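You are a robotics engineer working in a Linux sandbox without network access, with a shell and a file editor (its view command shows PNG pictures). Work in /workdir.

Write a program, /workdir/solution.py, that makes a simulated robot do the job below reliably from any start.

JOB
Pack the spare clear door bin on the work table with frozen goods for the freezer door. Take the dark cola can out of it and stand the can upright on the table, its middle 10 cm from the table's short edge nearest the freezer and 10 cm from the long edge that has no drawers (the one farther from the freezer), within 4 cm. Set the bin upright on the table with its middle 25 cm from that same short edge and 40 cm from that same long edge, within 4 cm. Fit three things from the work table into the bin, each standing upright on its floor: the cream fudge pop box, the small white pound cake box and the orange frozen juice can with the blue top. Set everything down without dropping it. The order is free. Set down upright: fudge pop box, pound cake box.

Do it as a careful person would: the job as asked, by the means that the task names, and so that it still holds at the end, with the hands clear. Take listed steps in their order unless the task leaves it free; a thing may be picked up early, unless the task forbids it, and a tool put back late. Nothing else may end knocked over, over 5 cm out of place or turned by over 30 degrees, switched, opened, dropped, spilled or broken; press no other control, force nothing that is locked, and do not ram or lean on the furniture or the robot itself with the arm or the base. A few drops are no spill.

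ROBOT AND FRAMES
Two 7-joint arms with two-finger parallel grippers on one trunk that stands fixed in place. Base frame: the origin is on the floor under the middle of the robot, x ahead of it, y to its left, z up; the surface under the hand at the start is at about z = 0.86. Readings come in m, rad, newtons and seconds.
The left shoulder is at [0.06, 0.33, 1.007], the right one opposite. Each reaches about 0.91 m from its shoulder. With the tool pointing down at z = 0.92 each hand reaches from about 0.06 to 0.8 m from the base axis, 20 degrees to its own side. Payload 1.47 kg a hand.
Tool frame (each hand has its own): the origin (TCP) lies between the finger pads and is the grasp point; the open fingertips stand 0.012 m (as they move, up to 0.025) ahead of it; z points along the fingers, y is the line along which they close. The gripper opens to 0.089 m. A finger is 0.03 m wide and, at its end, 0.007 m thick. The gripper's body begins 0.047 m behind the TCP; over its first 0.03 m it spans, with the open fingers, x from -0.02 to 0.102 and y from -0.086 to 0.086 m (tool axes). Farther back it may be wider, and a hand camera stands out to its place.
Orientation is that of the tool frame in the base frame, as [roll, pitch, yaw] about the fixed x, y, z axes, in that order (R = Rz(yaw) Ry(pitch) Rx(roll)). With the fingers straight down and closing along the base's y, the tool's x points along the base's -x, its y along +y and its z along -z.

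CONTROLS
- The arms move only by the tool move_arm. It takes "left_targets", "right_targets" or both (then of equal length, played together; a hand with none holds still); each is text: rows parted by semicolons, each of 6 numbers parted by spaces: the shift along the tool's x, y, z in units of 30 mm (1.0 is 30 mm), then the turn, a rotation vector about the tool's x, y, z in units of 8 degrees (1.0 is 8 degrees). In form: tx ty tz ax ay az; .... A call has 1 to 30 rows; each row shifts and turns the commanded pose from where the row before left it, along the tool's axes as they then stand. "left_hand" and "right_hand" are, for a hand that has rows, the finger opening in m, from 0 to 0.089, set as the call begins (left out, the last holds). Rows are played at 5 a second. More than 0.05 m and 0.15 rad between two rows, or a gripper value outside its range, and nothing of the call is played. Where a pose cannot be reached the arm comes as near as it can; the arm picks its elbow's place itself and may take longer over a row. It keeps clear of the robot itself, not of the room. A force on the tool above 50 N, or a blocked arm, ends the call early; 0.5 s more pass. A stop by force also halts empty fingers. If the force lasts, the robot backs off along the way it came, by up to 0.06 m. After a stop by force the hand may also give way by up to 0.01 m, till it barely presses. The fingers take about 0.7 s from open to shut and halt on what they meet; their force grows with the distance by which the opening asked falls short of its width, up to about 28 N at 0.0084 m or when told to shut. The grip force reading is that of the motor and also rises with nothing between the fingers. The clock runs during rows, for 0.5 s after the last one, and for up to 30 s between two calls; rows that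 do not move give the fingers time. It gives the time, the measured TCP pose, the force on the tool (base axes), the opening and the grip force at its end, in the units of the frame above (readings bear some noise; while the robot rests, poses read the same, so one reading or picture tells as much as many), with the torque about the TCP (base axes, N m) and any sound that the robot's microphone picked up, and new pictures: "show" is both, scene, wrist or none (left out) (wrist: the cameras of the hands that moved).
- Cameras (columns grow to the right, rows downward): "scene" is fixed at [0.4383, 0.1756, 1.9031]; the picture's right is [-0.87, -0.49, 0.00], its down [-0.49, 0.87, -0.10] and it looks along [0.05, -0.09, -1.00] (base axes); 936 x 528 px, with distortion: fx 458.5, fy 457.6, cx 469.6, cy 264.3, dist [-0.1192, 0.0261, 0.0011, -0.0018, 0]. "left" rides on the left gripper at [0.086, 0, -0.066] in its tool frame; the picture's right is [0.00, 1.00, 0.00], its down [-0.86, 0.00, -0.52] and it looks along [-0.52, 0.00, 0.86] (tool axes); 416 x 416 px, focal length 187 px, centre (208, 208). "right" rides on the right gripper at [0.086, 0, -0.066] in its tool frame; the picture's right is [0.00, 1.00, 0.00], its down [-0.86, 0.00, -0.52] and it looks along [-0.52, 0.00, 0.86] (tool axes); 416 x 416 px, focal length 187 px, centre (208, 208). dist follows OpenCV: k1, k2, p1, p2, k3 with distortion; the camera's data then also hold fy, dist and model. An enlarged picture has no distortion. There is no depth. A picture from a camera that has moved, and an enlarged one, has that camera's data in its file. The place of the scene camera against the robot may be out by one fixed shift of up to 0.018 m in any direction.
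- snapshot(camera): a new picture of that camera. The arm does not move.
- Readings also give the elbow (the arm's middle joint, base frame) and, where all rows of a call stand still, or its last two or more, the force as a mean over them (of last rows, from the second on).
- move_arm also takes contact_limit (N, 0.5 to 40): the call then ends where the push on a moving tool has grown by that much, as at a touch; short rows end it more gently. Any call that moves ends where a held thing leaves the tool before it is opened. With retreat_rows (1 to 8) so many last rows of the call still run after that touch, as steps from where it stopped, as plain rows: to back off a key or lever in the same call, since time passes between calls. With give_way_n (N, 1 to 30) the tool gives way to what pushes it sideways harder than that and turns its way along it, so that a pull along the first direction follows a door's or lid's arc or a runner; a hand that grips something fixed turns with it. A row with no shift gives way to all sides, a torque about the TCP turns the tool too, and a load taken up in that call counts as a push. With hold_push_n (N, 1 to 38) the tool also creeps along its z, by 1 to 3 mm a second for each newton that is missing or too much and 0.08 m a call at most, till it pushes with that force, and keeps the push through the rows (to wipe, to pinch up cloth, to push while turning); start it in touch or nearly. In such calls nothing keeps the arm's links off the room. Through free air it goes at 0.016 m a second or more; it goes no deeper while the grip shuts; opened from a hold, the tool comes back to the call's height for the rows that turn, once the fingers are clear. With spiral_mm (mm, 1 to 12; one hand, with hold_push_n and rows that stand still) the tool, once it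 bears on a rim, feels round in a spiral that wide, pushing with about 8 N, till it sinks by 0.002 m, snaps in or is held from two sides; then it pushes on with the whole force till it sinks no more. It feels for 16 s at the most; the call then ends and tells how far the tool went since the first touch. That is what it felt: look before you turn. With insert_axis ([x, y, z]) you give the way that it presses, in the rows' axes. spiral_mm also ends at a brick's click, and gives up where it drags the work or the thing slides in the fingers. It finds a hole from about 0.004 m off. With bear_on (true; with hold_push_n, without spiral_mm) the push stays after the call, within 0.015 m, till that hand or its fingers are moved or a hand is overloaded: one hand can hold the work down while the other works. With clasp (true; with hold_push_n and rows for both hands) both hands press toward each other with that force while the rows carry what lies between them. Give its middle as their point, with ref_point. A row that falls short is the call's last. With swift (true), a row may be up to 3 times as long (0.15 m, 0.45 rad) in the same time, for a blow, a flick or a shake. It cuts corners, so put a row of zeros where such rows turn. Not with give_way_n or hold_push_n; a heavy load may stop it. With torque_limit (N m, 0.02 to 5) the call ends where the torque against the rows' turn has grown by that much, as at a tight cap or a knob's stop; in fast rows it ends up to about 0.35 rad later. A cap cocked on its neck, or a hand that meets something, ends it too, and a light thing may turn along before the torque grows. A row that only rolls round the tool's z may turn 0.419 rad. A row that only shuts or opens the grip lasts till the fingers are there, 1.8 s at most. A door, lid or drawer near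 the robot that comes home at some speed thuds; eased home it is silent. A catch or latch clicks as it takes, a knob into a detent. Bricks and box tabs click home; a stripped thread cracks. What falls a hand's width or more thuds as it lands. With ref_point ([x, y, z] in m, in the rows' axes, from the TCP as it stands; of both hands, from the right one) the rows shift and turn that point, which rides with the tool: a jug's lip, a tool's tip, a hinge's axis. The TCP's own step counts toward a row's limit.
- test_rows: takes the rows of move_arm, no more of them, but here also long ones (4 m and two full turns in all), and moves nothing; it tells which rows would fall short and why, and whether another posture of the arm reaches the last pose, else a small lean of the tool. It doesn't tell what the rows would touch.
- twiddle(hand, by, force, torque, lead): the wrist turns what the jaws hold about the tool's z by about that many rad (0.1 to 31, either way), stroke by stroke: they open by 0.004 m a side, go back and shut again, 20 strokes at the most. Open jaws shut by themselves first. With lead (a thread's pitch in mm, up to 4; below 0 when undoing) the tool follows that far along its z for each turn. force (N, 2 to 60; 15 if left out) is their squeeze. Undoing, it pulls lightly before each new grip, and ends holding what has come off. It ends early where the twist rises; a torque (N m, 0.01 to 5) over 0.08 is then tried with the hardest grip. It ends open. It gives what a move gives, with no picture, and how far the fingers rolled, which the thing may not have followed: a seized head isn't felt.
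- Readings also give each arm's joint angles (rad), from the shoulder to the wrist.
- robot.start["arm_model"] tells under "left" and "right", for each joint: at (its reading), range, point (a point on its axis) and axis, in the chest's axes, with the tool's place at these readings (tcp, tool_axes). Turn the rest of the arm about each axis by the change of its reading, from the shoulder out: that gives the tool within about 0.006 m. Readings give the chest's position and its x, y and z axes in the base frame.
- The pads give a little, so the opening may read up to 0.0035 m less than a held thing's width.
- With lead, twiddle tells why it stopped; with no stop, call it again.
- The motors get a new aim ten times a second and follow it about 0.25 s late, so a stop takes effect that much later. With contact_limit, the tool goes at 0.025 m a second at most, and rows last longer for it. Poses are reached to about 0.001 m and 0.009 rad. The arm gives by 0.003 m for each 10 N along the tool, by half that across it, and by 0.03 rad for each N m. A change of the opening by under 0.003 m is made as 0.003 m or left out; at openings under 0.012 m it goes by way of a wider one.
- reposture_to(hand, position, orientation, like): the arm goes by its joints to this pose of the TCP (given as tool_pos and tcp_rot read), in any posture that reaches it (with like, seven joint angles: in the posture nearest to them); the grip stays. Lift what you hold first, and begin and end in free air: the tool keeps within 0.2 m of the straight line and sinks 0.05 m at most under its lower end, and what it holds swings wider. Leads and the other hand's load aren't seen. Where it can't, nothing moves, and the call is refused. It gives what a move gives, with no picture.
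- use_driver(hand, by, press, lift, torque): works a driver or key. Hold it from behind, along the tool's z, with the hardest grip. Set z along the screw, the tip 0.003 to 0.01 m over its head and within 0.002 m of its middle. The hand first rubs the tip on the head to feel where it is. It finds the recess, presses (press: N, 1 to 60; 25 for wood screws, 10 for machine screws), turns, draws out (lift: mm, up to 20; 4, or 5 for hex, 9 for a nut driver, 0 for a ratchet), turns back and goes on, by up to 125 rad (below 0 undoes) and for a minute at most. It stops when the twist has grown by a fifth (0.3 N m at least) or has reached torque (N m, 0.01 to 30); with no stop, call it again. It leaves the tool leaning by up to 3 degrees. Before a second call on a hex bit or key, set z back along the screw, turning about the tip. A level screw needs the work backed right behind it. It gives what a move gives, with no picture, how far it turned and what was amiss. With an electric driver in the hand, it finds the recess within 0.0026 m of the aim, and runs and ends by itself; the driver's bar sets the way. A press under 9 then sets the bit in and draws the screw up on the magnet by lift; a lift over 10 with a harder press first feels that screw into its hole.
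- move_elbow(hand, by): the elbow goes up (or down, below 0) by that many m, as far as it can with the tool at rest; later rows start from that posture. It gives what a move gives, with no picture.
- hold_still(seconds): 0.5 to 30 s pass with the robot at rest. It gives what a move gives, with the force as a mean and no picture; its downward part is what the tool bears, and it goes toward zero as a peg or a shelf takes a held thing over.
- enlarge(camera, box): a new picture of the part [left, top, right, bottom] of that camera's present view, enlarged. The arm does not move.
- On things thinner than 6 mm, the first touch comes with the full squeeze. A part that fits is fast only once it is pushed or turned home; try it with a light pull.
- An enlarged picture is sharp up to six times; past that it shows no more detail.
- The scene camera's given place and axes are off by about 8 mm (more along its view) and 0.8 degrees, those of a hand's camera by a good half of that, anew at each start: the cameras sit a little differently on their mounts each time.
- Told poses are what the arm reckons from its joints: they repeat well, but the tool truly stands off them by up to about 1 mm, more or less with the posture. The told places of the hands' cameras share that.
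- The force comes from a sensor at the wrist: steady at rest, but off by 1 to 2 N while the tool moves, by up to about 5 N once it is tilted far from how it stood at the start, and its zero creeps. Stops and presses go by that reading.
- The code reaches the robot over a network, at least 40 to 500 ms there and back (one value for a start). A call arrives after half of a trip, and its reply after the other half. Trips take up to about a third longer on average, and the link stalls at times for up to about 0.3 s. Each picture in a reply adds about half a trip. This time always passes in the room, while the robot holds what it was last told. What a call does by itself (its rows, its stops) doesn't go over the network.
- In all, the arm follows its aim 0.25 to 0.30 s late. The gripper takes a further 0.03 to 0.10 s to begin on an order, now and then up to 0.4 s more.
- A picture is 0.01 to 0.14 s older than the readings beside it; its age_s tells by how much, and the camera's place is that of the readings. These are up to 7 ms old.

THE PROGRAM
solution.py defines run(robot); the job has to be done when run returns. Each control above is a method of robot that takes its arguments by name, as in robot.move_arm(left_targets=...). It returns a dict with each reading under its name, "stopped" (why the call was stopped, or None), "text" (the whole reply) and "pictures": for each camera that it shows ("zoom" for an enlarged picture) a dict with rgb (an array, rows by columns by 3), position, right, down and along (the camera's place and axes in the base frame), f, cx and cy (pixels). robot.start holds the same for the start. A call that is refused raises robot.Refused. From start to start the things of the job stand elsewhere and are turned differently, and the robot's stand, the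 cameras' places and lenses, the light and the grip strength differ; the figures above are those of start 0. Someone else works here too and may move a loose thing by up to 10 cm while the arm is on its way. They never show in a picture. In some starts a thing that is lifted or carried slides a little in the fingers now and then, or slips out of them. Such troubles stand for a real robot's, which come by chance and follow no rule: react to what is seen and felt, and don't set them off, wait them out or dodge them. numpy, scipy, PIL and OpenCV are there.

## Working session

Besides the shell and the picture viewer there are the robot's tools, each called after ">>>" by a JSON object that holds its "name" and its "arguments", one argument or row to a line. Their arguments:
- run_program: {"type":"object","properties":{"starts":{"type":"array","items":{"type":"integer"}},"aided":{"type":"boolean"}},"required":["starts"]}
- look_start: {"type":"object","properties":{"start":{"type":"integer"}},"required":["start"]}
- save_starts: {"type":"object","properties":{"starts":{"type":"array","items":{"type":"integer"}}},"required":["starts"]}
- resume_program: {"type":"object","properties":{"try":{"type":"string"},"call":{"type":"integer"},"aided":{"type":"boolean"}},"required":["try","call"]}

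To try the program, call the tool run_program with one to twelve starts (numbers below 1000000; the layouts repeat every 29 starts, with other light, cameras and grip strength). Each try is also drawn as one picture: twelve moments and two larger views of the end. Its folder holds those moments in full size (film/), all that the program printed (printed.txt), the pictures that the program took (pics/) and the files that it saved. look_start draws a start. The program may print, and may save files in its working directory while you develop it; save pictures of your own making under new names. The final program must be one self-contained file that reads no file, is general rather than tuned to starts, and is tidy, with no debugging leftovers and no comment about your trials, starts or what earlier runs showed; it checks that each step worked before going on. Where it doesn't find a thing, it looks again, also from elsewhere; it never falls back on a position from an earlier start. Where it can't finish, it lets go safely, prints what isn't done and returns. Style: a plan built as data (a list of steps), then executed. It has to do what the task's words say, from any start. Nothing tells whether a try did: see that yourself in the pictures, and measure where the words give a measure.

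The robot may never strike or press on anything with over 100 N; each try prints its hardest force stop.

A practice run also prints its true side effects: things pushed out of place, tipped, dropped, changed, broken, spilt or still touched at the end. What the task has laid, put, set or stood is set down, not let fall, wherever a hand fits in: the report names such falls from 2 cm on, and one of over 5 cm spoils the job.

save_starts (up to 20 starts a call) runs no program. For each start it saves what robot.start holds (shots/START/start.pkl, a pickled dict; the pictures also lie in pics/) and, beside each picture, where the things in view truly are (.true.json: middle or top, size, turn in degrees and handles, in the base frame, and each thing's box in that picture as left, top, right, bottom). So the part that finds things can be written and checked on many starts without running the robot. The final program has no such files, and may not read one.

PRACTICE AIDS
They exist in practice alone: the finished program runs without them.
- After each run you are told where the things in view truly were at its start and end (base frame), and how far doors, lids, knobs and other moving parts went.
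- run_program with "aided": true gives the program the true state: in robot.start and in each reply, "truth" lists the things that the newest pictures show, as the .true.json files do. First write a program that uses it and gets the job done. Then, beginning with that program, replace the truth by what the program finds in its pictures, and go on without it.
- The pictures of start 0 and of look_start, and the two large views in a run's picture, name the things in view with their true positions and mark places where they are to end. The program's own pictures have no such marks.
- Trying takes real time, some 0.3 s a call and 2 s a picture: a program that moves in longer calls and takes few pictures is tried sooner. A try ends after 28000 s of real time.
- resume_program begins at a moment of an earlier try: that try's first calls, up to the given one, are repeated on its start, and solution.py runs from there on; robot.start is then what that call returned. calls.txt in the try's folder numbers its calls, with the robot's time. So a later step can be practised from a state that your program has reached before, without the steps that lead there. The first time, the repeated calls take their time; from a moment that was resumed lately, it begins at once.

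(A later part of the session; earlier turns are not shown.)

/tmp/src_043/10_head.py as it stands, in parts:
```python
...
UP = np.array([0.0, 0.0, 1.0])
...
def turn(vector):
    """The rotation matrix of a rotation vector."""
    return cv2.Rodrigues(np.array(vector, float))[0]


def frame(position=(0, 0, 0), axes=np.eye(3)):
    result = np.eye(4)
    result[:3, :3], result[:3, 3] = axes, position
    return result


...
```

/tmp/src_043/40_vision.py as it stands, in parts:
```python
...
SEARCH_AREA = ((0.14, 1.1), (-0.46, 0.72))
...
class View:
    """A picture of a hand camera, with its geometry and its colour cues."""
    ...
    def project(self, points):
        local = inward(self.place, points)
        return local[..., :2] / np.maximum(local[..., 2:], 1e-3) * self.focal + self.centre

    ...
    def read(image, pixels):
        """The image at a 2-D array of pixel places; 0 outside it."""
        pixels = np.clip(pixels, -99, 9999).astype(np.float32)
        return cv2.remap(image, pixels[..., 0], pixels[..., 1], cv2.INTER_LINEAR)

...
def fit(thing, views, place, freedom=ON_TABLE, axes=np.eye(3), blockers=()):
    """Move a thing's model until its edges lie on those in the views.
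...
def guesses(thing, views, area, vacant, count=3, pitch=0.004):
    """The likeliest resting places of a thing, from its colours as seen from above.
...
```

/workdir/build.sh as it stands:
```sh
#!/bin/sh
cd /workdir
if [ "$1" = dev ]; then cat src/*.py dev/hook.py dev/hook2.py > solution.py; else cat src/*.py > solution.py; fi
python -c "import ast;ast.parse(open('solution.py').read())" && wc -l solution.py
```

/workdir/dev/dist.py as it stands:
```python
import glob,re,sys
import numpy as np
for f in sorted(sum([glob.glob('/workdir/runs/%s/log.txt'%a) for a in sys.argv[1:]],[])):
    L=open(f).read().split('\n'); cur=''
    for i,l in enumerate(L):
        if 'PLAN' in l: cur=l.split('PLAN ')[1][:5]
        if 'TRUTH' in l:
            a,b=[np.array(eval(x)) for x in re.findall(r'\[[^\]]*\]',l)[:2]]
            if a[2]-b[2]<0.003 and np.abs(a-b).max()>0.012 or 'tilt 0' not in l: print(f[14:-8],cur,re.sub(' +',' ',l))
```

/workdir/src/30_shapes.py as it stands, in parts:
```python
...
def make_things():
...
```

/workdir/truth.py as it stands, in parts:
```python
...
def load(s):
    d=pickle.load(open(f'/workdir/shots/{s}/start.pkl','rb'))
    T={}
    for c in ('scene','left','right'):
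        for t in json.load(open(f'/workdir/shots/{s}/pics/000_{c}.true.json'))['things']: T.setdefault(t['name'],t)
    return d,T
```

```bash
cd /workdir && python dev/dist.py '044*' | cut -c1-150; for s in 29 33; do sed -n '/PULL TEST/,$p' runs/044_start$s/log.txt | sed 's/  */ /g' | cut -c1-130 | head -32; done; cat runs/044*/printed.txt
```

```text
044_start29 door  212 365.5 TRUTH door bin [0.451, 0.1, 0.908] 90.0 -> [0.394, 0.158, 0.908] 89.0 tilt 0
044_start29 door  212 365.5 TRUTH fudge pop box [0.48, 0.111, 0.926] -89.0 -> [0.424, 0.168, 0.926] -91.0 tilt 0
044_start29 door  212 365.5 TRUTH pound cake box [0.417, 0.045, 0.926] 91.0 -> [0.36, 0.104, 0.926] 90.0 tilt 0
044_start29 door  212 365.5 TRUTH frozen juice can [0.417, 0.159, 0.919] -179.0 -> [0.362, 0.218, 0.919] 179.0 tilt 0
044_start29 door  233 400.3 TRUTH door bin [0.394, 0.158, 0.908] 89.0 -> [0.452, 0.102, 0.908] 90.0 tilt 0
044_start29 door  233 400.3 TRUTH fudge pop box [0.424, 0.168, 0.926] -91.0 -> [0.481, 0.113, 0.926] -89.0 tilt 0
044_start29 door  233 400.3 TRUTH pound cake box [0.36, 0.104, 0.926] 90.0 -> [0.419, 0.047, 0.926] 91.0 tilt 0
044_start29 door  233 400.3 TRUTH frozen juice can [0.362, 0.218, 0.919] 179.0 -> [0.418, 0.162, 0.919] -179.0 tilt 0
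044_start30 door  192 323.0 TRUTH door bin [0.447, 0.1, 0.908] 91.0 -> [0.393, 0.156, 0.908] 89.0 tilt 0
044_start30 door  192 323.0 TRUTH fudge pop box [0.475, 0.109, 0.926] -89.0 -> [0.421, 0.164, 0.926] -91.0 tilt 0
044_start30 door  192 323.0 TRUTH pound cake box [0.411, 0.044, 0.926] 90.0 -> [0.356, 0.101, 0.926] 89.0 tilt 0
044_start30 door  192 323.0 TRUTH frozen juice can [0.413, 0.157, 0.919] -89.0 -> [0.361, 0.214, 0.919] -91.0 tilt 0
044_start30 door  212 356.1 TRUTH door bin [0.392, 0.156, 0.908] 89.0 -> [0.451, 0.101, 0.908] 90.0 tilt 0
044_start30 door  212 356.1 TRUTH fudge pop box [0.421, 0.164, 0.926] -91.0 -> [0.479, 0.11, 0.926] -90.0 tilt 0
044_start30 door  212 356.1 TRUTH pound cake box [0.355, 0.101, 0.926] 89.0 -> [0.415, 0.046, 0.926] 90.0 tilt 0
044_start30 door  212 356.1 TRUTH frozen juice can [0.36, 0.214, 0.919] -91.0 -> [0.418, 0.159, 0.919] -90.0 tilt 0
044_start33 door  270 487.7 TRUTH door bin [0.455, 0.102, 0.908] 90.0 -> [0.533, 0.053, 0.908] 91.0 tilt 0
044_start33 door  270 487.7 TRUTH fudge pop box [0.483, 0.108, 0.926] 90.0 -> [0.561, 0.06, 0.926] 91.0 tilt 0
044_start33 door  270 487.7 TRUTH pound cake box [0.422, 0.047, 0.926] -90.0 -> [0.5, -0.003, 0.926] -89.0 tilt 0
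044_start33 door  270 487.7 TRUTH frozen juice can [0.42, 0.158, 0.919] 99.0 -> [0.497, 0.108, 0.919] 100.0 tilt 0
044_start33 door  289 523.8 TRUTH door bin [0.532, 0.053, 0.908] 91.0 -> [0.454, 0.097, 0.908] 90.0 tilt 0
044_start33 door  289 523.8 TRUTH fudge pop box [0.561, 0.06, 0.926] 91.0 -> [0.486, 0.102, 0.926] 90.0 tilt 0
044_start33 door  289 523.8 TRUTH pound cake box [0.5, -0.004, 0.926] -89.0 -> [0.423, 0.041, 0.926] -89.0 tilt 0
044_start33 door  289 523.8 TRUTH frozen juice can [0.497, 0.108, 0.919] 100.0 -> [0.422, 0.153, 0.919] 98.0 tilt 0
203 343.9 === PULL TEST (0.19, 0.46)
203 343.9 PLAN door bin left [0.384, 0.104, 0.954, 1.582, 0.0] w 0.0025 to [0.325, 0.164, 0.954, 1.571, 0.0] GOAL 0.1s
206 351.2 locate door bin True err [-0.2 -1.6 0. -0.5] tilt 0/0 0.67/64 0.67/64 0.67/64 0.62/45 1.0s
212 365.5 TRUTH door bin [0.451, 0.1, 0.908] 90.0 -> [0.394, 0.158, 0.908] 89.0 tilt 0
212 365.5 TRUTH fudge pop box [0.48, 0.111, 0.926] -89.0 -> [0.424, 0.168, 0.926] -91.0 tilt 0
212 365.5 TRUTH pound cake box [0.417, 0.045, 0.926] 91.0 -> [0.36, 0.104, 0.926] 90.0 tilt 0
212 365.5 TRUTH frozen juice can [0.417, 0.159, 0.919] -179.0 -> [0.362, 0.218, 0.919] 179.0 tilt 0
217 370.2 refit door bin True err [ 0.4 -1.3 0. 0.2] tilt 0/0 0.68/76 0.65/76 0.52/54 0.50/72
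217 370.2 refit frozen juice can True err [ 0.7 0.5 -0.5 0. ] tilt 0/0 0.96/55
217 370.2 refit fudge pop box True err [ 0.9 0.6 -0.5 0.1] tilt 0/0 0.96/71
217 370.2 refit pound cake box True err [ 0.6 0.3 -0.5 -0.3] tilt 0/0 0.87/73
222 376.8 refit door bin True err [0.8 0.5 0. 0.3] tilt 0/0 0.57/160 0.56/159 0.54/161 0.52/128
222 376.8 refit frozen juice can True err [ 0. -0.7 -0.5 0. ] tilt 0/0 0.87/112
222 376.8 refit cola can True err [ 1. -2.9 0.5 0. ] tilt 0/0 0.70/176
222 376.8 refit fudge pop box True err [-0.1 -0.8 -0.5 0.4] tilt 0/0 0.79/206
222 376.8 refit pound cake box True err [ 0. -1.2 -0.5 -0.2] tilt 0/0 0.78/120
222 376.8 === PULL TEST (0.25, 0.4)
222 376.8 PLAN door bin left [0.328, 0.164, 0.954, 1.559, 0.0] w 0.0025 to [0.385, 0.104, 0.954, 1.571, -0.0] GOAL 0.1s
226 384.9 locate door bin True err [ 0.4 -1.7 0. 0.3] tilt 0/0 0.70/62 0.69/62 0.69/62 0.53/61 1.0s
233 400.3 TRUTH door bin [0.394, 0.158, 0.908] 89.0 -> [0.452, 0.102, 0.908] 90.0 tilt 0
233 400.3 TRUTH fudge pop box [0.424, 0.168, 0.926] -91.0 -> [0.481, 0.113, 0.926] -89.0 tilt 0
233 400.3 TRUTH pound cake box [0.36, 0.104, 0.926] 90.0 -> [0.419, 0.047, 0.926] 91.0 tilt 0
233 400.3 TRUTH frozen juice can [0.362, 0.218, 0.919] 179.0 -> [0.418, 0.162, 0.919] -179.0 tilt 0
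238 405.3 refit door bin True err [ 0. -1.3 0. 0.2] tilt 0/0 0.70/75 0.54/51 0.49/76 0.48/75
238 405.3 refit frozen juice can True err [ 1.1 -0.1 -0.5 0. ] tilt 0/0 0.98/70
238 405.3 refit fudge pop box True err [ 1.6 0.8 -0.5 -0.5] tilt 0/0 0.93/68
238 405.3 refit pound cake box True err [ 0.5 0.4 -0.5 -0.1] tilt 0/0 0.89/61
243 411.8 refit door bin True err [0.1 0.1 0. 0.4] tilt 0/0 0.72/150 0.71/150 0.60/144 0.51/114
243 411.8 refit frozen juice can True err [ 1. -1.1 -0.5 0. ] tilt 0/0 0.86/136
243 411.8 refit cola can True err [ 0.9 -2.6 0.5 0. ] tilt 0/0 0.68/183
243 411.8 refit fudge pop box True err [ 1.2 0.5 -0.5 -0.3] tilt 0/0 0.82/206
243 411.8 refit pound cake box True err [ 0.4 -0.3 -0.5 0.2] tilt 0/0 0.89/104
261 463.1 === PULL TEST (0.33, 0.35)
261 463.1 PLAN door bin left [0.387, 0.102, 0.954, 1.571, 0.0] w 0.0025 to [0.468, 0.049, 0.954, 1.571, -0.0] GOAL 0.1s
264 471.6 locate door bin True err [ 0.7 -1.8 0. -0.6] tilt 0/0 0.67/68 0.67/68 0.45/40 0.42/69 1.0s
270 487.7 TRUTH door bin [0.455, 0.102, 0.908] 90.0 -> [0.533, 0.053, 0.908] 91.0 tilt 0
270 487.7 TRUTH fudge pop box [0.483, 0.108, 0.926] 90.0 -> [0.561, 0.06, 0.926] 91.0 tilt 0
270 487.7 TRUTH pound cake box [0.422, 0.047, 0.926] -90.0 -> [0.5, -0.003, 0.926] -89.0 tilt 0
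270 487.7 TRUTH frozen juice can [0.42, 0.158, 0.919] 99.0 -> [0.497, 0.108, 0.919] 100.0 tilt 0
275 492.9 refit door bin True err [ 0.3 -2.3 0. -0.9] tilt 0/0 0.63/74 0.35/75 0.33/72 0.30/50
275 492.9 refit frozen juice can True err [ 1.2 -1.5 -0.5 0. ] tilt 0/0 0.89/71
275 492.9 refit fudge pop box True err [ 0.9 -1.4 -0.5 -0.1] tilt 0/0 0.87/62
275 492.9 refit pound cake box True err [ 0.6 -0.3 -0.5 0.3] tilt 0/0 0.67/77
280 500.0 refit door bin True err [-1.1 -0.2 0. -0.2] tilt 0/0 0.48/148 0.46/148 0.25/144 0.22/113
280 500.0 refit frozen juice can True err [ 0.8 -1.1 -0.5 0. ] tilt 0/0 0.78/160
280 500.0 refit cola can True err [ 0.9 -1.9 0.5 0. ] tilt 0/0 0.60/183
280 500.0 refit fudge pop box True err [ 0.7 -2.1 -0.5 -0.3] tilt 0/0 0.86/188
280 500.0 refit pound cake box True err [ 0.1 -0.8 -0.5 0.8] tilt 0/0 0.60/116
280 500.0 === PULL TEST (0.25, 0.4)
280 500.0 PLAN door bin left [0.465, 0.052, 0.954, 1.585, 0.0] w 0.0025 to [0.388, 0.099, 0.954, 1.571, -0.0] GOAL 0.1s
283 508.2 locate door bin True err [ 0.4 -2.3 0. -0.9] tilt 0/0 0.63/71 0.63/71 0.59/73 0.59/72 0.9s
289 523.8 TRUTH door bin [0.532, 0.053, 0.908] 91.0 -> [0.454, 0.097, 0.908] 90.0 tilt 0
289 523.8 TRUTH fudge pop box [0.561, 0.06, 0.926] 91.0 -> [0.486, 0.102, 0.926] 90.0 tilt 0
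289 523.8 TRUTH pound cake box [0.5, -0.004, 0.926] -89.0 -> [0.423, 0.041, 0.926] -89.0 tilt 0
289 523.8 TRUTH frozen juice can [0.497, 0.108, 0.919] 100.0 -> [0.422, 0.153, 0.919] 98.0 tilt 0
294 529.1 refit door bin True err [ 1.4 -1.7 0. -0.9] tilt 0/0 0.58/72 0.49/43 0.33/71 0.33/65
294 529.1 refit frozen juice can True err [ 1. -1.9 -0.5 0. ] tilt 0/0 0.95/57
294 529.1 refit fudge pop box True err [ 0.7 -0. -0.5 -0.6] tilt 0/0 0.77/79
294 529.1 refit pound cake box True err [ 0.5 -1.3 -0.5 -0.5] tilt 0/0 0.67/60
299 536.3 refit door bin True err [ 0.4 0.6 0. -0.1] tilt 0/0 0.62/152 0.59/152 0.50/153 0.43/144
299 536.3 refit frozen juice can True err [ 0.5 -1.2 -0.5 0. ] tilt 0/0 0.81/144
299 536.3 refit cola can True err [ 1.3 -2.1 0.5 0. ] tilt 0/0 0.61/183
299 536.3 refit fudge pop box True err [ 0.4 -0.8 -0.5 -0.5] tilt 0/0 0.80/206
299 536.3 refit pound cake box True err [ 0.1 -0.9 -0.5 -0. ] tilt 0/0 0.66/106
```

```bash
cd /workdir && ./build.sh dev
```

```text
1832 solution.py
```

>>> {"name": "run_program", "arguments": {
  "starts": [31,32,34,35,36,37,38,39,40,41,42,43],
  "aided": true
}}

```text
start 31: the program ran to its end; ended at 356 s after 189 calls; force stops 0; side effects: none; picture: runs/045_start31/film.png
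truly, at the start (base frame, m): drink can middle [0.61, 0.058, 0.921], turned 90.0 degrees; work table top [0.95, 0.1, 0.86], turned 90.0 degrees; door bin middle [0.612, 0.058, 0.908], turned 90.0 degrees; fudge pop box middle [0.497, -0.274, 0.922], turned 1.0 degrees; pound cake box middle [0.746, 0.222, 0.922], turned 73.0 degrees; frozen juice can middle [0.41, 0.462, 0.915], turned 88.0 degrees
truly, at the end (base frame, m): drink can middle [0.351, -0.198, 0.917], turned 90.0 degrees; work table top [0.95, 0.1, 0.86], turned 90.0 degrees; door bin middle [0.5, 0.099, 0.908], turned 90.0 degrees; fudge pop box middle [0.529, 0.106, 0.926], turned 91.0 degrees; spare door bin top [0.498, 0.099, 0.863], turned 90.0 degrees; pound cake box middle [0.465, 0.043, 0.926], turned 90.0 degrees; frozen juice can middle [0.466, 0.157, 0.919], turned 86.0 degrees
truly, parts that move: cloth drawer slides from 0 (shut) to 360 (open) mm: -0 at the start, -0 to -0 on the way, -0 at the end

start 32: the program ran to its end; ended at 303 s after 187 calls; force stops 0; side effects: none; picture: runs/045_start32/film.png
truly, at the start (base frame, m): drink can middle [0.593, 0.1, 0.921], turned 90.0 degrees; work table top [0.9, 0.1, 0.86], turned 90.0 degrees; door bin middle [0.595, 0.1, 0.908], turned 90.0 degrees; fudge pop box middle [0.511, -0.127, 0.922], turned 180.0 degrees; spare door bin top [0.593, 0.1, 0.863], turned 90.0 degrees; pound cake box middle [0.518, 0.467, 0.922], turned -83.0 degrees; frozen juice can middle [0.458, 0.343, 0.915], turned -171.0 degrees
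truly, at the end (base frame, m): drink can middle [0.302, -0.2, 0.917], turned 89.0 degrees; work table top [0.9, 0.1, 0.86], turned 90.0 degrees; door bin middle [0.45, 0.098, 0.908], turned 90.0 degrees; fudge pop box middle [0.479, 0.103, 0.926], turned -90.0 degrees; spare door bin top [0.447, 0.098, 0.863], turned 90.0 degrees; pound cake box middle [0.414, 0.043, 0.926], turned -90.0 degrees; frozen juice can middle [0.415, 0.156, 0.919], turned -171.0 degrees
truly, parts that move: cloth drawer slides from 0 (shut) to 360 (open) mm: -0 at the start, -0 to -0 on the way, -0 at the end

start 34: the program ran to its end; ended at 424 s after 222 calls; force stops 0; side effects: none; picture: runs/045_start34/film.png
truly, at the start (base frame, m): drink can middle [0.649, 0.15, 0.921], turned 90.0 degrees; work table top [0.95, 0.15, 0.86], turned 90.0 degrees; door bin middle [0.651, 0.15, 0.908], turned 90.0 degrees; fudge pop box middle [0.618, -0.142, 0.922], turned 138.0 degrees; spare door bin top [0.649, 0.15, 0.863], turned 90.0 degrees; pound cake box middle [0.866, 0.454, 0.922], turned 51.0 degrees; frozen juice can middle [0.716, 0.436, 0.915], turned -97.0 degrees
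truly, at the end (base frame, m): drink can middle [0.354, -0.153, 0.917], turned 90.0 degrees; work table top [0.95, 0.15, 0.86], turned 90.0 degrees; door bin middle [0.502, 0.148, 0.908], turned 90.0 degrees; fudge pop box middle [0.529, 0.158, 0.926], turned 91.0 degrees; spare door bin top [0.5, 0.148, 0.863], turned 90.0 degrees; pound cake box middle [0.466, 0.092, 0.926], turned 90.0 degrees; frozen juice can middle [0.468, 0.205, 0.919], turned -96.0 degrees
truly, parts that move: cloth drawer slides from 0 (shut) to 360 (open) mm: -0 at the start, -0 to -0 on the way, -0 at the end

start 35: the program ran to its end; ended at 439 s after 232 calls; force stops 0; side effects: none; picture: runs/045_start35/film.png
truly, at the start (base frame, m): drink can middle [0.56, 0.033, 0.921], turned 90.0 degrees; work table top [0.9, 0.1, 0.86], turned 90.0 degrees; door bin middle [0.562, 0.033, 0.908], turned 90.0 degrees; fudge pop box middle [0.53, -0.241, 0.922], turned -10.0 degrees; spare door bin top [0.56, 0.033, 0.863], turned 90.0 degrees; pound cake box middle [0.684, 0.34, 0.922], turned 19.0 degrees; frozen juice can middle [0.627, 0.296, 0.891], turned -164.0 degrees
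truly, at the end (base frame, m): drink can middle [0.301, -0.198, 0.917], turned 90.0 degrees; work table top [0.9, 0.1, 0.86], turned 90.0 degrees; door bin middle [0.45, 0.104, 0.908], turned 90.0 degrees; fudge pop box middle [0.477, 0.111, 0.926], turned 90.0 degrees; spare door bin top [0.448, 0.104, 0.863], turned 90.0 degrees; pound cake box middle [0.414, 0.049, 0.926], turned 90.0 degrees; frozen juice can middle [0.416, 0.162, 0.919], turned 144.0 degrees
truly, parts that move: cloth drawer slides from 0 (shut) to 360 (open) mm: -0 at the start, -0 to -0 on the way, -0 at the end

start 36: the program ran to its end; ended at 386 s after 190 calls; force stops 0; side effects: none; picture: runs/045_start36/film.png
truly, at the start (base frame, m): drink can middle [0.56, 0.13, 0.921], turned 90.0 degrees; work table top [0.9, 0.1, 0.86], turned 90.0 degrees; door bin middle [0.562, 0.13, 0.908], turned 90.0 degrees; fudge pop box middle [0.55, -0.19, 0.922], turned -114.0 degrees; spare door bin top [0.56, 0.13, 0.863], turned 90.0 degrees; pound cake box middle [0.67, 0.435, 0.922], turned 150.0 degrees; frozen juice can middle [0.432, 0.348, 0.915], turned -3.0 degrees
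truly, at the end (base frame, m): drink can middle [0.301, -0.198, 0.917], turned 90.0 degrees; work table top [0.9, 0.1, 0.86], turned 90.0 degrees; door bin middle [0.452, 0.099, 0.908], turned 91.0 degrees; fudge pop box middle [0.48, 0.11, 0.926], turned -89.0 degrees; spare door bin top [0.45, 0.099, 0.863], turned 91.0 degrees; pound cake box middle [0.417, 0.045, 0.926], turned 91.0 degrees; frozen juice can middle [0.418, 0.157, 0.919], turned -3.0 degrees
truly, parts that move: cloth drawer slides from 0 (shut) to 360 (open) mm: -0 at the start, -0 to -0 on the way, -0 at the end

start 37: the program ran to its end; ended at 399 s after 224 calls; force stops 0; side effects: none; picture: runs/045_start37/film.png
truly, at the start (base frame, m): drink can middle [0.675, 0.1, 0.921], turned 90.0 degrees; work table top [0.95, 0.1, 0.86], turned 90.0 degrees; door bin middle [0.678, 0.1, 0.908], turned 90.0 degrees; fudge pop box middle [0.546, -0.145, 0.922], turned -31.0 degrees; spare door bin top [0.675, 0.1, 0.863], turned 90.0 degrees; pound cake box middle [0.895, 0.453, 0.922], turned 104.0 degrees; frozen juice can middle [0.343, 0.268, 0.915], turned -79.0 degrees
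truly, at the end (base frame, m): drink can middle [0.351, -0.201, 0.917], turned -180.0 degrees; work table top [0.95, 0.1, 0.86], turned 90.0 degrees; door bin middle [0.502, 0.101, 0.908], turned 90.0 degrees; fudge pop box middle [0.531, 0.107, 0.926], turned 90.0 degrees; spare door bin top [0.499, 0.101, 0.863], turned 90.0 degrees; pound cake box middle [0.466, 0.046, 0.926], turned 90.0 degrees; frozen juice can middle [0.468, 0.158, 0.919], turned -79.0 degrees
truly, parts that move: cloth drawer slides from 0 (shut) to 360 (open) mm: -0 at the start, -0 to -0 on the way, -0 at the end

start 38: the program ran to its end; ended at 273 s after 169 calls; force stops 0; side effects: none; picture: runs/045_start38/film.png
truly, at the start (base frame, m): drink can middle [0.61, 0.053, 0.921], turned 90.0 degrees; work table top [0.95, 0.1, 0.86], turned 90.0 degrees; door bin middle [0.612, 0.053, 0.908], turned 90.0 degrees; fudge pop box middle [0.564, -0.224, 0.922], turned 151.0 degrees; spare door bin top [0.61, 0.053, 0.863], turned 90.0 degrees; pound cake box middle [0.818, 0.422, 0.922], turned 65.0 degrees; frozen juice can middle [0.549, 0.462, 0.915], turned 177.0 degrees
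truly, at the end (base frame, m): drink can middle [0.35, -0.201, 0.917], turned 90.0 degrees; work table top [0.95, 0.1, 0.86], turned 90.0 degrees; door bin middle [0.5, 0.101, 0.908], turned 90.0 degrees; fudge pop box middle [0.528, 0.11, 0.926], turned -90.0 degrees; spare door bin top [0.498, 0.101, 0.863], turned 90.0 degrees; pound cake box middle [0.466, 0.045, 0.926], turned 90.0 degrees; frozen juice can middle [0.466, 0.158, 0.919], turned 177.0 degrees
truly, parts that move: cloth drawer slides from 0 (shut) to 360 (open) mm: -0 at the start, -0 to -0 on the way, -0 at the end

start 39: the program ran to its end; ended at 288 s after 167 calls; force stops 0; side effects: none; picture: runs/045_start39/film.png
truly, at the start (base frame, m): drink can middle [0.56, 0.135, 0.921], turned 90.0 degrees; work table top [0.9, 0.1, 0.86], turned 90.0 degrees; door bin middle [0.562, 0.135, 0.908], turned 90.0 degrees; fudge pop box middle [0.283, -0.054, 0.922], turned -89.0 degrees; spare door bin top [0.56, 0.135, 0.863], turned 90.0 degrees; pound cake box middle [0.643, 0.464, 0.922], turned 41.0 degrees; frozen juice can middle [0.452, 0.352, 0.915], turned 2.0 degrees; chicken bite box middle [0.84, -0.155, 0.995], turned 176.0 degrees
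truly, at the end (base frame, m): drink can middle [0.302, -0.199, 0.917], turned 136.0 degrees; work table top [0.9, 0.1, 0.86], turned 90.0 degrees; door bin middle [0.451, 0.099, 0.908], turned 90.0 degrees; fudge pop box middle [0.479, 0.104, 0.926], turned -90.0 degrees; spare door bin top [0.449, 0.099, 0.863], turned 90.0 degrees; pound cake box middle [0.417, 0.044, 0.926], turned 90.0 degrees; frozen juice can middle [0.417, 0.156, 0.919], turned 4.0 degrees
truly, parts that move: cloth drawer slides from 0 (shut) to 360 (open) mm: -0 at the start, -0 to -0 on the way, -0 at the end

start 40: the program ran to its end; ended at 372 s after 208 calls; force stops 0; side effects: none; picture: runs/045_start40/film.png
truly, at the start (base frame, m): drink can middle [0.607, 0.15, 0.921], turned 90.0 degrees; work table top [0.9, 0.15, 0.86], turned 90.0 degrees; door bin middle [0.609, 0.15, 0.908], turned 90.0 degrees; fudge pop box middle [0.526, -0.06, 0.922], turned 178.0 degrees; spare door bin top [0.607, 0.15, 0.863], turned 90.0 degrees; pound cake box middle [0.656, 0.417, 0.922], turned -21.0 degrees; frozen juice can middle [0.453, 0.494, 0.915], turned -89.0 degrees
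truly, at the end (base frame, m): drink can middle [0.302, -0.152, 0.917], turned 90.0 degrees; work table top [0.9, 0.15, 0.86], turned 90.0 degrees; door bin middle [0.45, 0.151, 0.908], turned 91.0 degrees; fudge pop box middle [0.477, 0.155, 0.926], turned 90.0 degrees; spare door bin top [0.448, 0.15, 0.863], turned 91.0 degrees; pound cake box middle [0.414, 0.096, 0.926], turned -90.0 degrees; frozen juice can middle [0.416, 0.207, 0.919], turned -89.0 degrees
truly, parts that move: cloth drawer slides from 0 (shut) to 360 (open) mm: -0 at the start, -0 to -0 on the way, -0 at the end

start 41: the program ran to its end; ended at 344 s after 187 calls; force stops 0; side effects: none; picture: runs/045_start41/film.png
truly, at the start (base frame, m): drink can middle [0.56, 0.08, 0.921], turned 90.0 degrees; work table top [0.9, 0.15, 0.86], turned 90.0 degrees; door bin middle [0.562, 0.08, 0.908], turned 90.0 degrees; fudge pop box middle [0.544, -0.141, 0.922], turned -3.0 degrees; spare door bin top [0.56, 0.08, 0.863], turned 90.0 degrees; pound cake box middle [0.682, 0.43, 0.922], turned 160.0 degrees; frozen juice can middle [0.309, 0.189, 0.915], turned -8.0 degrees
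truly, at the end (base frame, m): drink can middle [0.302, -0.15, 0.917], turned 90.0 degrees; work table top [0.9, 0.15, 0.86], turned 90.0 degrees; door bin middle [0.45, 0.151, 0.908], turned 90.0 degrees; fudge pop box middle [0.478, 0.159, 0.926], turned 90.0 degrees; spare door bin top [0.448, 0.151, 0.863], turned 90.0 degrees; pound cake box middle [0.414, 0.095, 0.926], turned 90.0 degrees; frozen juice can middle [0.417, 0.21, 0.919], turned -8.0 degrees
truly, parts that move: cloth drawer slides from 0 (shut) to 360 (open) mm: -0 at the start, -0 to -0 on the way, -0 at the end

start 42: the program ran to its end; ended at 305 s after 185 calls; force stops 0; side effects: none; picture: runs/045_start42/film.png
truly, at the start (base frame, m): drink can middle [0.56, 0.047, 0.921], turned 90.0 degrees; work table top [0.9, 0.1, 0.86], turned 90.0 degrees; door bin middle [0.562, 0.047, 0.908], turned 90.0 degrees; fudge pop box middle [0.462, -0.177, 0.922], turned 172.0 degrees; spare door bin top [0.56, 0.047, 0.863], turned 90.0 degrees; pound cake box middle [0.407, 0.447, 0.922], turned -159.0 degrees; frozen juice can middle [0.544, 0.388, 0.915], turned -94.0 degrees
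truly, at the end (base frame, m): drink can middle [0.301, -0.199, 0.917], turned 91.0 degrees; work table top [0.9, 0.1, 0.86], turned 90.0 degrees; door bin middle [0.449, 0.098, 0.908], turned 90.0 degrees; fudge pop box middle [0.476, 0.109, 0.926], turned -90.0 degrees; spare door bin top [0.446, 0.098, 0.863], turned 90.0 degrees; pound cake box middle [0.414, 0.044, 0.926], turned -90.0 degrees; frozen juice can middle [0.414, 0.156, 0.919], turned -93.0 degrees
truly, parts that move: cloth drawer slides from 0 (shut) to 360 (open) mm: -0 at the start, -0 to -0 on the way, -0 at the end

start 43: the program ran to its end; ended at 307 s after 187 calls; force stops 0; side effects: none; picture: runs/045_start43/film.png
truly, at the start (base frame, m): drink can middle [0.56, 0.07, 0.921], turned 90.0 degrees; work table top [0.9, 0.1, 0.86], turned 90.0 degrees; door bin middle [0.562, 0.07, 0.908], turned 90.0 degrees; fudge pop box middle [0.49, -0.214, 0.922], turned -32.0 degrees; spare door bin top [0.56, 0.07, 0.863], turned 90.0 degrees; pound cake box middle [0.75, 0.358, 0.922], turned 119.0 degrees; frozen juice can middle [0.388, 0.366, 0.915], turned -79.0 degrees
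truly, at the end (base frame, m): drink can middle [0.303, -0.2, 0.917], turned 90.0 degrees; work table top [0.9, 0.1, 0.86], turned 90.0 degrees; door bin middle [0.451, 0.098, 0.908], turned 90.0 degrees; fudge pop box middle [0.478, 0.106, 0.926], turned 90.0 degrees; spare door bin top [0.448, 0.098, 0.863], turned 90.0 degrees; pound cake box middle [0.412, 0.03, 0.926], turned 88.0 degrees; frozen juice can middle [0.416, 0.157, 0.919], turned -81.0 degrees
truly, parts that move: cloth drawer slides from 0 (shut) to 360 (open) mm: -0 at the start, -0 to -0 on the way, -0 at the end
```

```bash
cd /workdir; python dev/odd.py '045*' '044*' | grep -v "TRUTH\|PULL"; python dev/dist.py '045*' | cut -c1-150; cat runs/045*/printed.txt
```

```text
== 044_start29
== 044_start30
== 044_start33
170 306.8 load cake slid [-3.4 0.1 6.2] -3 deg err [ 1.5 0.6 -2.6 0. ] tilt 3/3 0.90/39 w 0.0420 3.0N
237 422.9 load fudge slid [-4. -0.1 -4.3] -6 deg err [ 0.5 -4.3 4. -0. ] tilt 6/0 w 0.0476 8.6N
242 430.6 load fudge slid [ 2.9 -0.1 2.5] 4 deg err [ 0.9 -1.8 1.9 0. ] tilt 4/6 0.69/40 w 0.0476 8.0N
251 451.6 touch [ 1.2 -0.4 17.5] [ 0.1 0.1 -4.9]
256 456.1 refit cake False err [-0.7 -0.7 -0.5 -0.6] tilt 0/0 0.51/32
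== 045_start31
 65 138.2 load bin slid [-4.4 0.4 2.6] -0 deg err [ 0.4 4.1 -3.2 0.3] tilt 0/0 0.49/112 0.42/112 0.41/112 0.18/121 w 0.0037 25.7N
== 045_start32
== 045_start34
== 045_start35
 55 124.0 locate bin False err [-88.9 -26. 0. 3. ] tilt 0/0 0.11/157 0.11/146 0.10/159 0.10/154 0.9s
 79 159.4 SETBACK in choose no way was found to move the juice
== 045_start36
 26 51.9 locate cake False - 0.32/77 0.28/80 0.24/74 0.24/308 2.0s
== 045_start37
== 045_start38
== 045_start39
== 045_start40
 73 145.6 refit bin False err [ 83. -31.4 0. 0.2] tilt 0/0 0.06/156 0.04/161 0.04/145 0.03/151
== 045_start41
== 045_start42
170 280.6 refit bin True err [-0.5 4.7 -0. 0.2] tilt 0/0 0.84/21 0.58/52 0.58/52 0.44/35
== 045_start43
164 272.3 refit bin True err [ -1.2 -26.9 0. 0.1] tilt 0/0 0.89/28 0.73/60 0.50/62 0.44/68
164 272.3 refit juice False err [ -0.3 -27.8 -0.5 0. ] tilt 0/0 0.15/62
164 272.3 refit cake False err [ -1.1 -27.5 -0.5 -0.2] tilt 0/0 0.40/27
045_start31 froze  76 158.5 TRUTH frozen juice can [0.41, 0.462, 0.915] 88.0 -> [0.387, 0.403, 0.915] 86.0 tilt 0
045_start35 door   53 124.0 TRUTH door bin [0.562, 0.033, 0.908] 90.0 -> [0.609, 0.047, 0.908] 87.0 tilt 0
045_start35 door   54 124.0 TRUTH door bin [0.609, 0.047, 0.908] 87.0 -> [0.649, 0.06, 0.908] 87.0 tilt 0
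045_start40 door   71 145.6 TRUTH door bin [0.452, 0.151, 0.908] 90.0 -> [0.369, 0.182, 0.908] 90.0 tilt 0
```

```bash
cd /workdir && sed -n '/^ 26/p' runs/045_start36/log.txt | cut -c1-150; grep -n "locate pound" runs/045_start36/log.txt | cut -c1-150; sed -n '/^ *15[0-9] /,$p' runs/045_start43/log.txt | sed 's/  */ /g' | cut -c1-160 | head -24; cat > /tmp/c.py <<'EOF'
import sys; sys.path.insert(0,'/workdir')
exec(open('/workdir/dev/load.py').read())
V=pickle.load(open('/workdir/runs/045_start36/views.pkl','rb'))
r=[x for x in V if x['name']=='pound cake box'][0]; views=[View(*v) for v in r['views']]
print(r['truth'].keys()); c=np.array([0.67, 0.435, 0.922])
ims=[]
for v in views:
    p=v.project(c+0.04*UP)
    if (p>10).all() and (p<406).all():
        a,b=int(p[0]),int(p[1]); a,b=np.clip([a,b],50,366); sl=np.s_[b-50:b+50,a-50:a+50]
        col=[np.clip(v.rgb-10,0,255)[sl][...,::-1]]+[np.dstack([v.cues[k][sl]*255]*3) for k in('pale',)]
        ims.append(np.vstack([cv2.resize(x.astype(np.uint8),(160,160)) for x in col]))
cv2.imwrite('/tmp/show.png',np.hstack(ims))
th=make_things()['cake']
for p in guesses(th,views,SEARCH_AREA,lambda p:p[...,0]>0): print(p[:3,3]*1000,p[2,2], fit(th,views,p)[1:])
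print(fit(th,views,frame(c,turn(UP*np.radians(150))))[1:])
EOF
python /tmp/c.py
```

```text
 26  51.9 locate door bin True err [-2.3  0.5  0.  -0.1] tilt 0/0 0.39/755 0.27/755 0.23/747 0.22/754 2.6s
 26  51.9 locate frozen juice can True err [-0.2 -0.2  0.5  0. ] tilt 0/0 0.86/294 0.06/48 0.05/44 2.1s
 26  51.9 locate cola can True err [-1.7  0.4 -0.5  0. ] tilt 0/0 0.73/371 0.27/92 0.24/240 0.20/233 1.9s
 26  51.9 locate fudge pop box True err [-1.5  0.7  0.5  0.1] tilt 0/0 0.88/338 0.53/349 0.51/324 0.27/307 2.1s
 26  51.9 locate pound cake box False - 0.32/77 0.28/80 0.24/74 0.24/308 2.0s
 26  51.9 PLAN cola can right [0.558, 0.13, 0.95, 3.534, -0.2] w 0.065 to [0.3, -0.198, 0.947, 3.534, -0.2] GOAL 0.9s
5: 26  51.9 locate pound cake box False - 0.32/77 0.28/80 0.24/74 0.24/308 2.0s
33:120 241.5 locate pound cake box True err [-0.9 -0.8  0.5 -0.4] tilt 0/0 0.89/253 0.27/83 0.23/74 0.21/61 2.1s
35:123 258.7 locate pound cake box True err [-0.8 -0.3  0.5 -1.2] tilt 0/0 0.90/74 0.90/74 0.36/77 0.32/73 0.4s
150 248.5 touch [0.1 0.1 4.7] [ 0.4 0.2 -6.1]
150 248.5 TEST fudge pop box 10.0N slid 1 lack 0.00
150 248.5 plan fudge pop box right [0.49, -0.214, 0.958, 2.586, -0.006] w 0.05 to [0.477, 0.101, 0.96, 4.715, 0.0] GOAL 0.1s
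154 255.3 refit door bin True err [-0.8 1.1 0. 0.1] tilt 0/0 0.69/21 0.59/54 0.48/33 0.37/48
154 255.3 load fudge pop box slid [-0. -0.1 0.7] -1 deg err [-0.5 0.2 0.6 0. ] tilt 1/1 w 0.0476 9.7N
154 255.3 plan fudge pop box right [0.482, 0.101, 1.113, 4.715, 0.0] w 0.05 to [0.478, 0.103, 0.961, 4.714, -0.011] GOAL 0.1s
159 268.5 touch [ 1.2 2. 12.9] [ 0.5 0.5 -5.5]
164 272.3 refit fudge pop box True err [ 0.1 -0.4 -0.5 -0.1] tilt 0/0 0.97/69
164 272.3 refit door bin True err [ -1.2 -26.9 0. 0.1] tilt 0/0 0.89/28 0.73/60 0.50/62 0.44/68
164 272.3 refit frozen juice can False err [ -0.3 -27.8 -0.5 0. ] tilt 0/0 0.15/62
164 272.3 refit pound cake box False err [ -1.1 -27.5 -0.5 -0.2] tilt 0/0 0.40/27
164 272.3 PLAN door bin left [0.383, 0.076, 0.954, 1.572, 0.0] w 0.0025 to [0.385, 0.104, 0.954, 1.571, -0.0] GOAL 0.1s
166 284.4 TRUTH pound cake box [0.416, 0.042, 0.926] 90.0 -> [0.412, 0.027, 0.923] 88.0 tilt 0
168 284.4 locate door bin True err [-0.9 -1.6 0. 0. ] tilt 0/0 0.82/40 0.64/47 0.52/29 0.50/24 1.0s
168 284.4 PLAN door bin left [0.383, 0.101, 0.954, 1.571, 0.0] w 0.0025 to [0.385, 0.104, 0.954, 1.571, -0.0] GOAL 0.1s
171 286.6 locate door bin True err [-1.2 -0.9 0. 0.2] tilt 0/0 0.74/54 0.74/54 0.64/44 0.56/56 1.0s
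182 300.6 refit door bin True err [-1.4 -1.1 0. 0.1] tilt 0/0 0.59/63 0.41/63 0.41/51 0.40/61
182 300.6 refit frozen juice can True err [ 0.1 0.1 -0.5 0. ] tilt 0/0 0.97/70
182 300.6 refit fudge pop box True err [ 0.2 0.4 -0.5 -0.2] tilt 0/0 0.91/68
182 300.6 refit pound cake box True err [ 0.1 -0.2 -0.5 -0.1] tilt 0/0 0.76/74
187 306.8 refit door bin True err [-1.6 0.5 0. 0.2] tilt 0/0 0.67/129 0.57/132 0.48/108 0.47/98
187 306.8 refit frozen juice can True err [-0.5 -0.7 -0.5 0. ] tilt 0/0 0.90/138
187 306.8 refit cola can True err [-1.6 -1.8 0.5 0. ] tilt 0/0 0.69/183
187 306.8 refit fudge pop box True err [-0.1 -0.6 -0.5 -0.2] tilt 0/0 0.79/206
dict_keys(['drink can', 'work table', 'door bin', 'fudge pop box', 'spare door bin', 'pound cake box', 'frozen juice can', 'chicken bite box', 'lid'])
[ 928.  -192.   922.5] 1.0 (np.float32(0.25223666), 69)
[ 524.  -244.   922.5] 0.9999999999999998 (np.float32(0.61492616), 251)
[ 572.  -136.   922.5] 0.9999999999999998 (np.float32(0.58057016), 281)
[1000.  -204.   897.5] 6.123233995736766e-17 (np.float32(0.19082557), 61)
[ 964.  -204.   897.5] 6.123233995736764e-17 (np.float32(0.18592852), 71)
[168.  580.  897.5] 6.123233995736765e-17 (np.float32(0.23728079), 91)
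[ 988. -212.  885.] 6.123233995736764e-17 (np.float32(0.15960905), 67)
[1020. -216.  885.] 6.123233995736764e-17 (np.float32(0.20653014), 63)
[1000. -184.  885.] 6.123233995736766e-17 (np.float32(0.2283643), 83)
(np.float32(0.88546115), 253)
```

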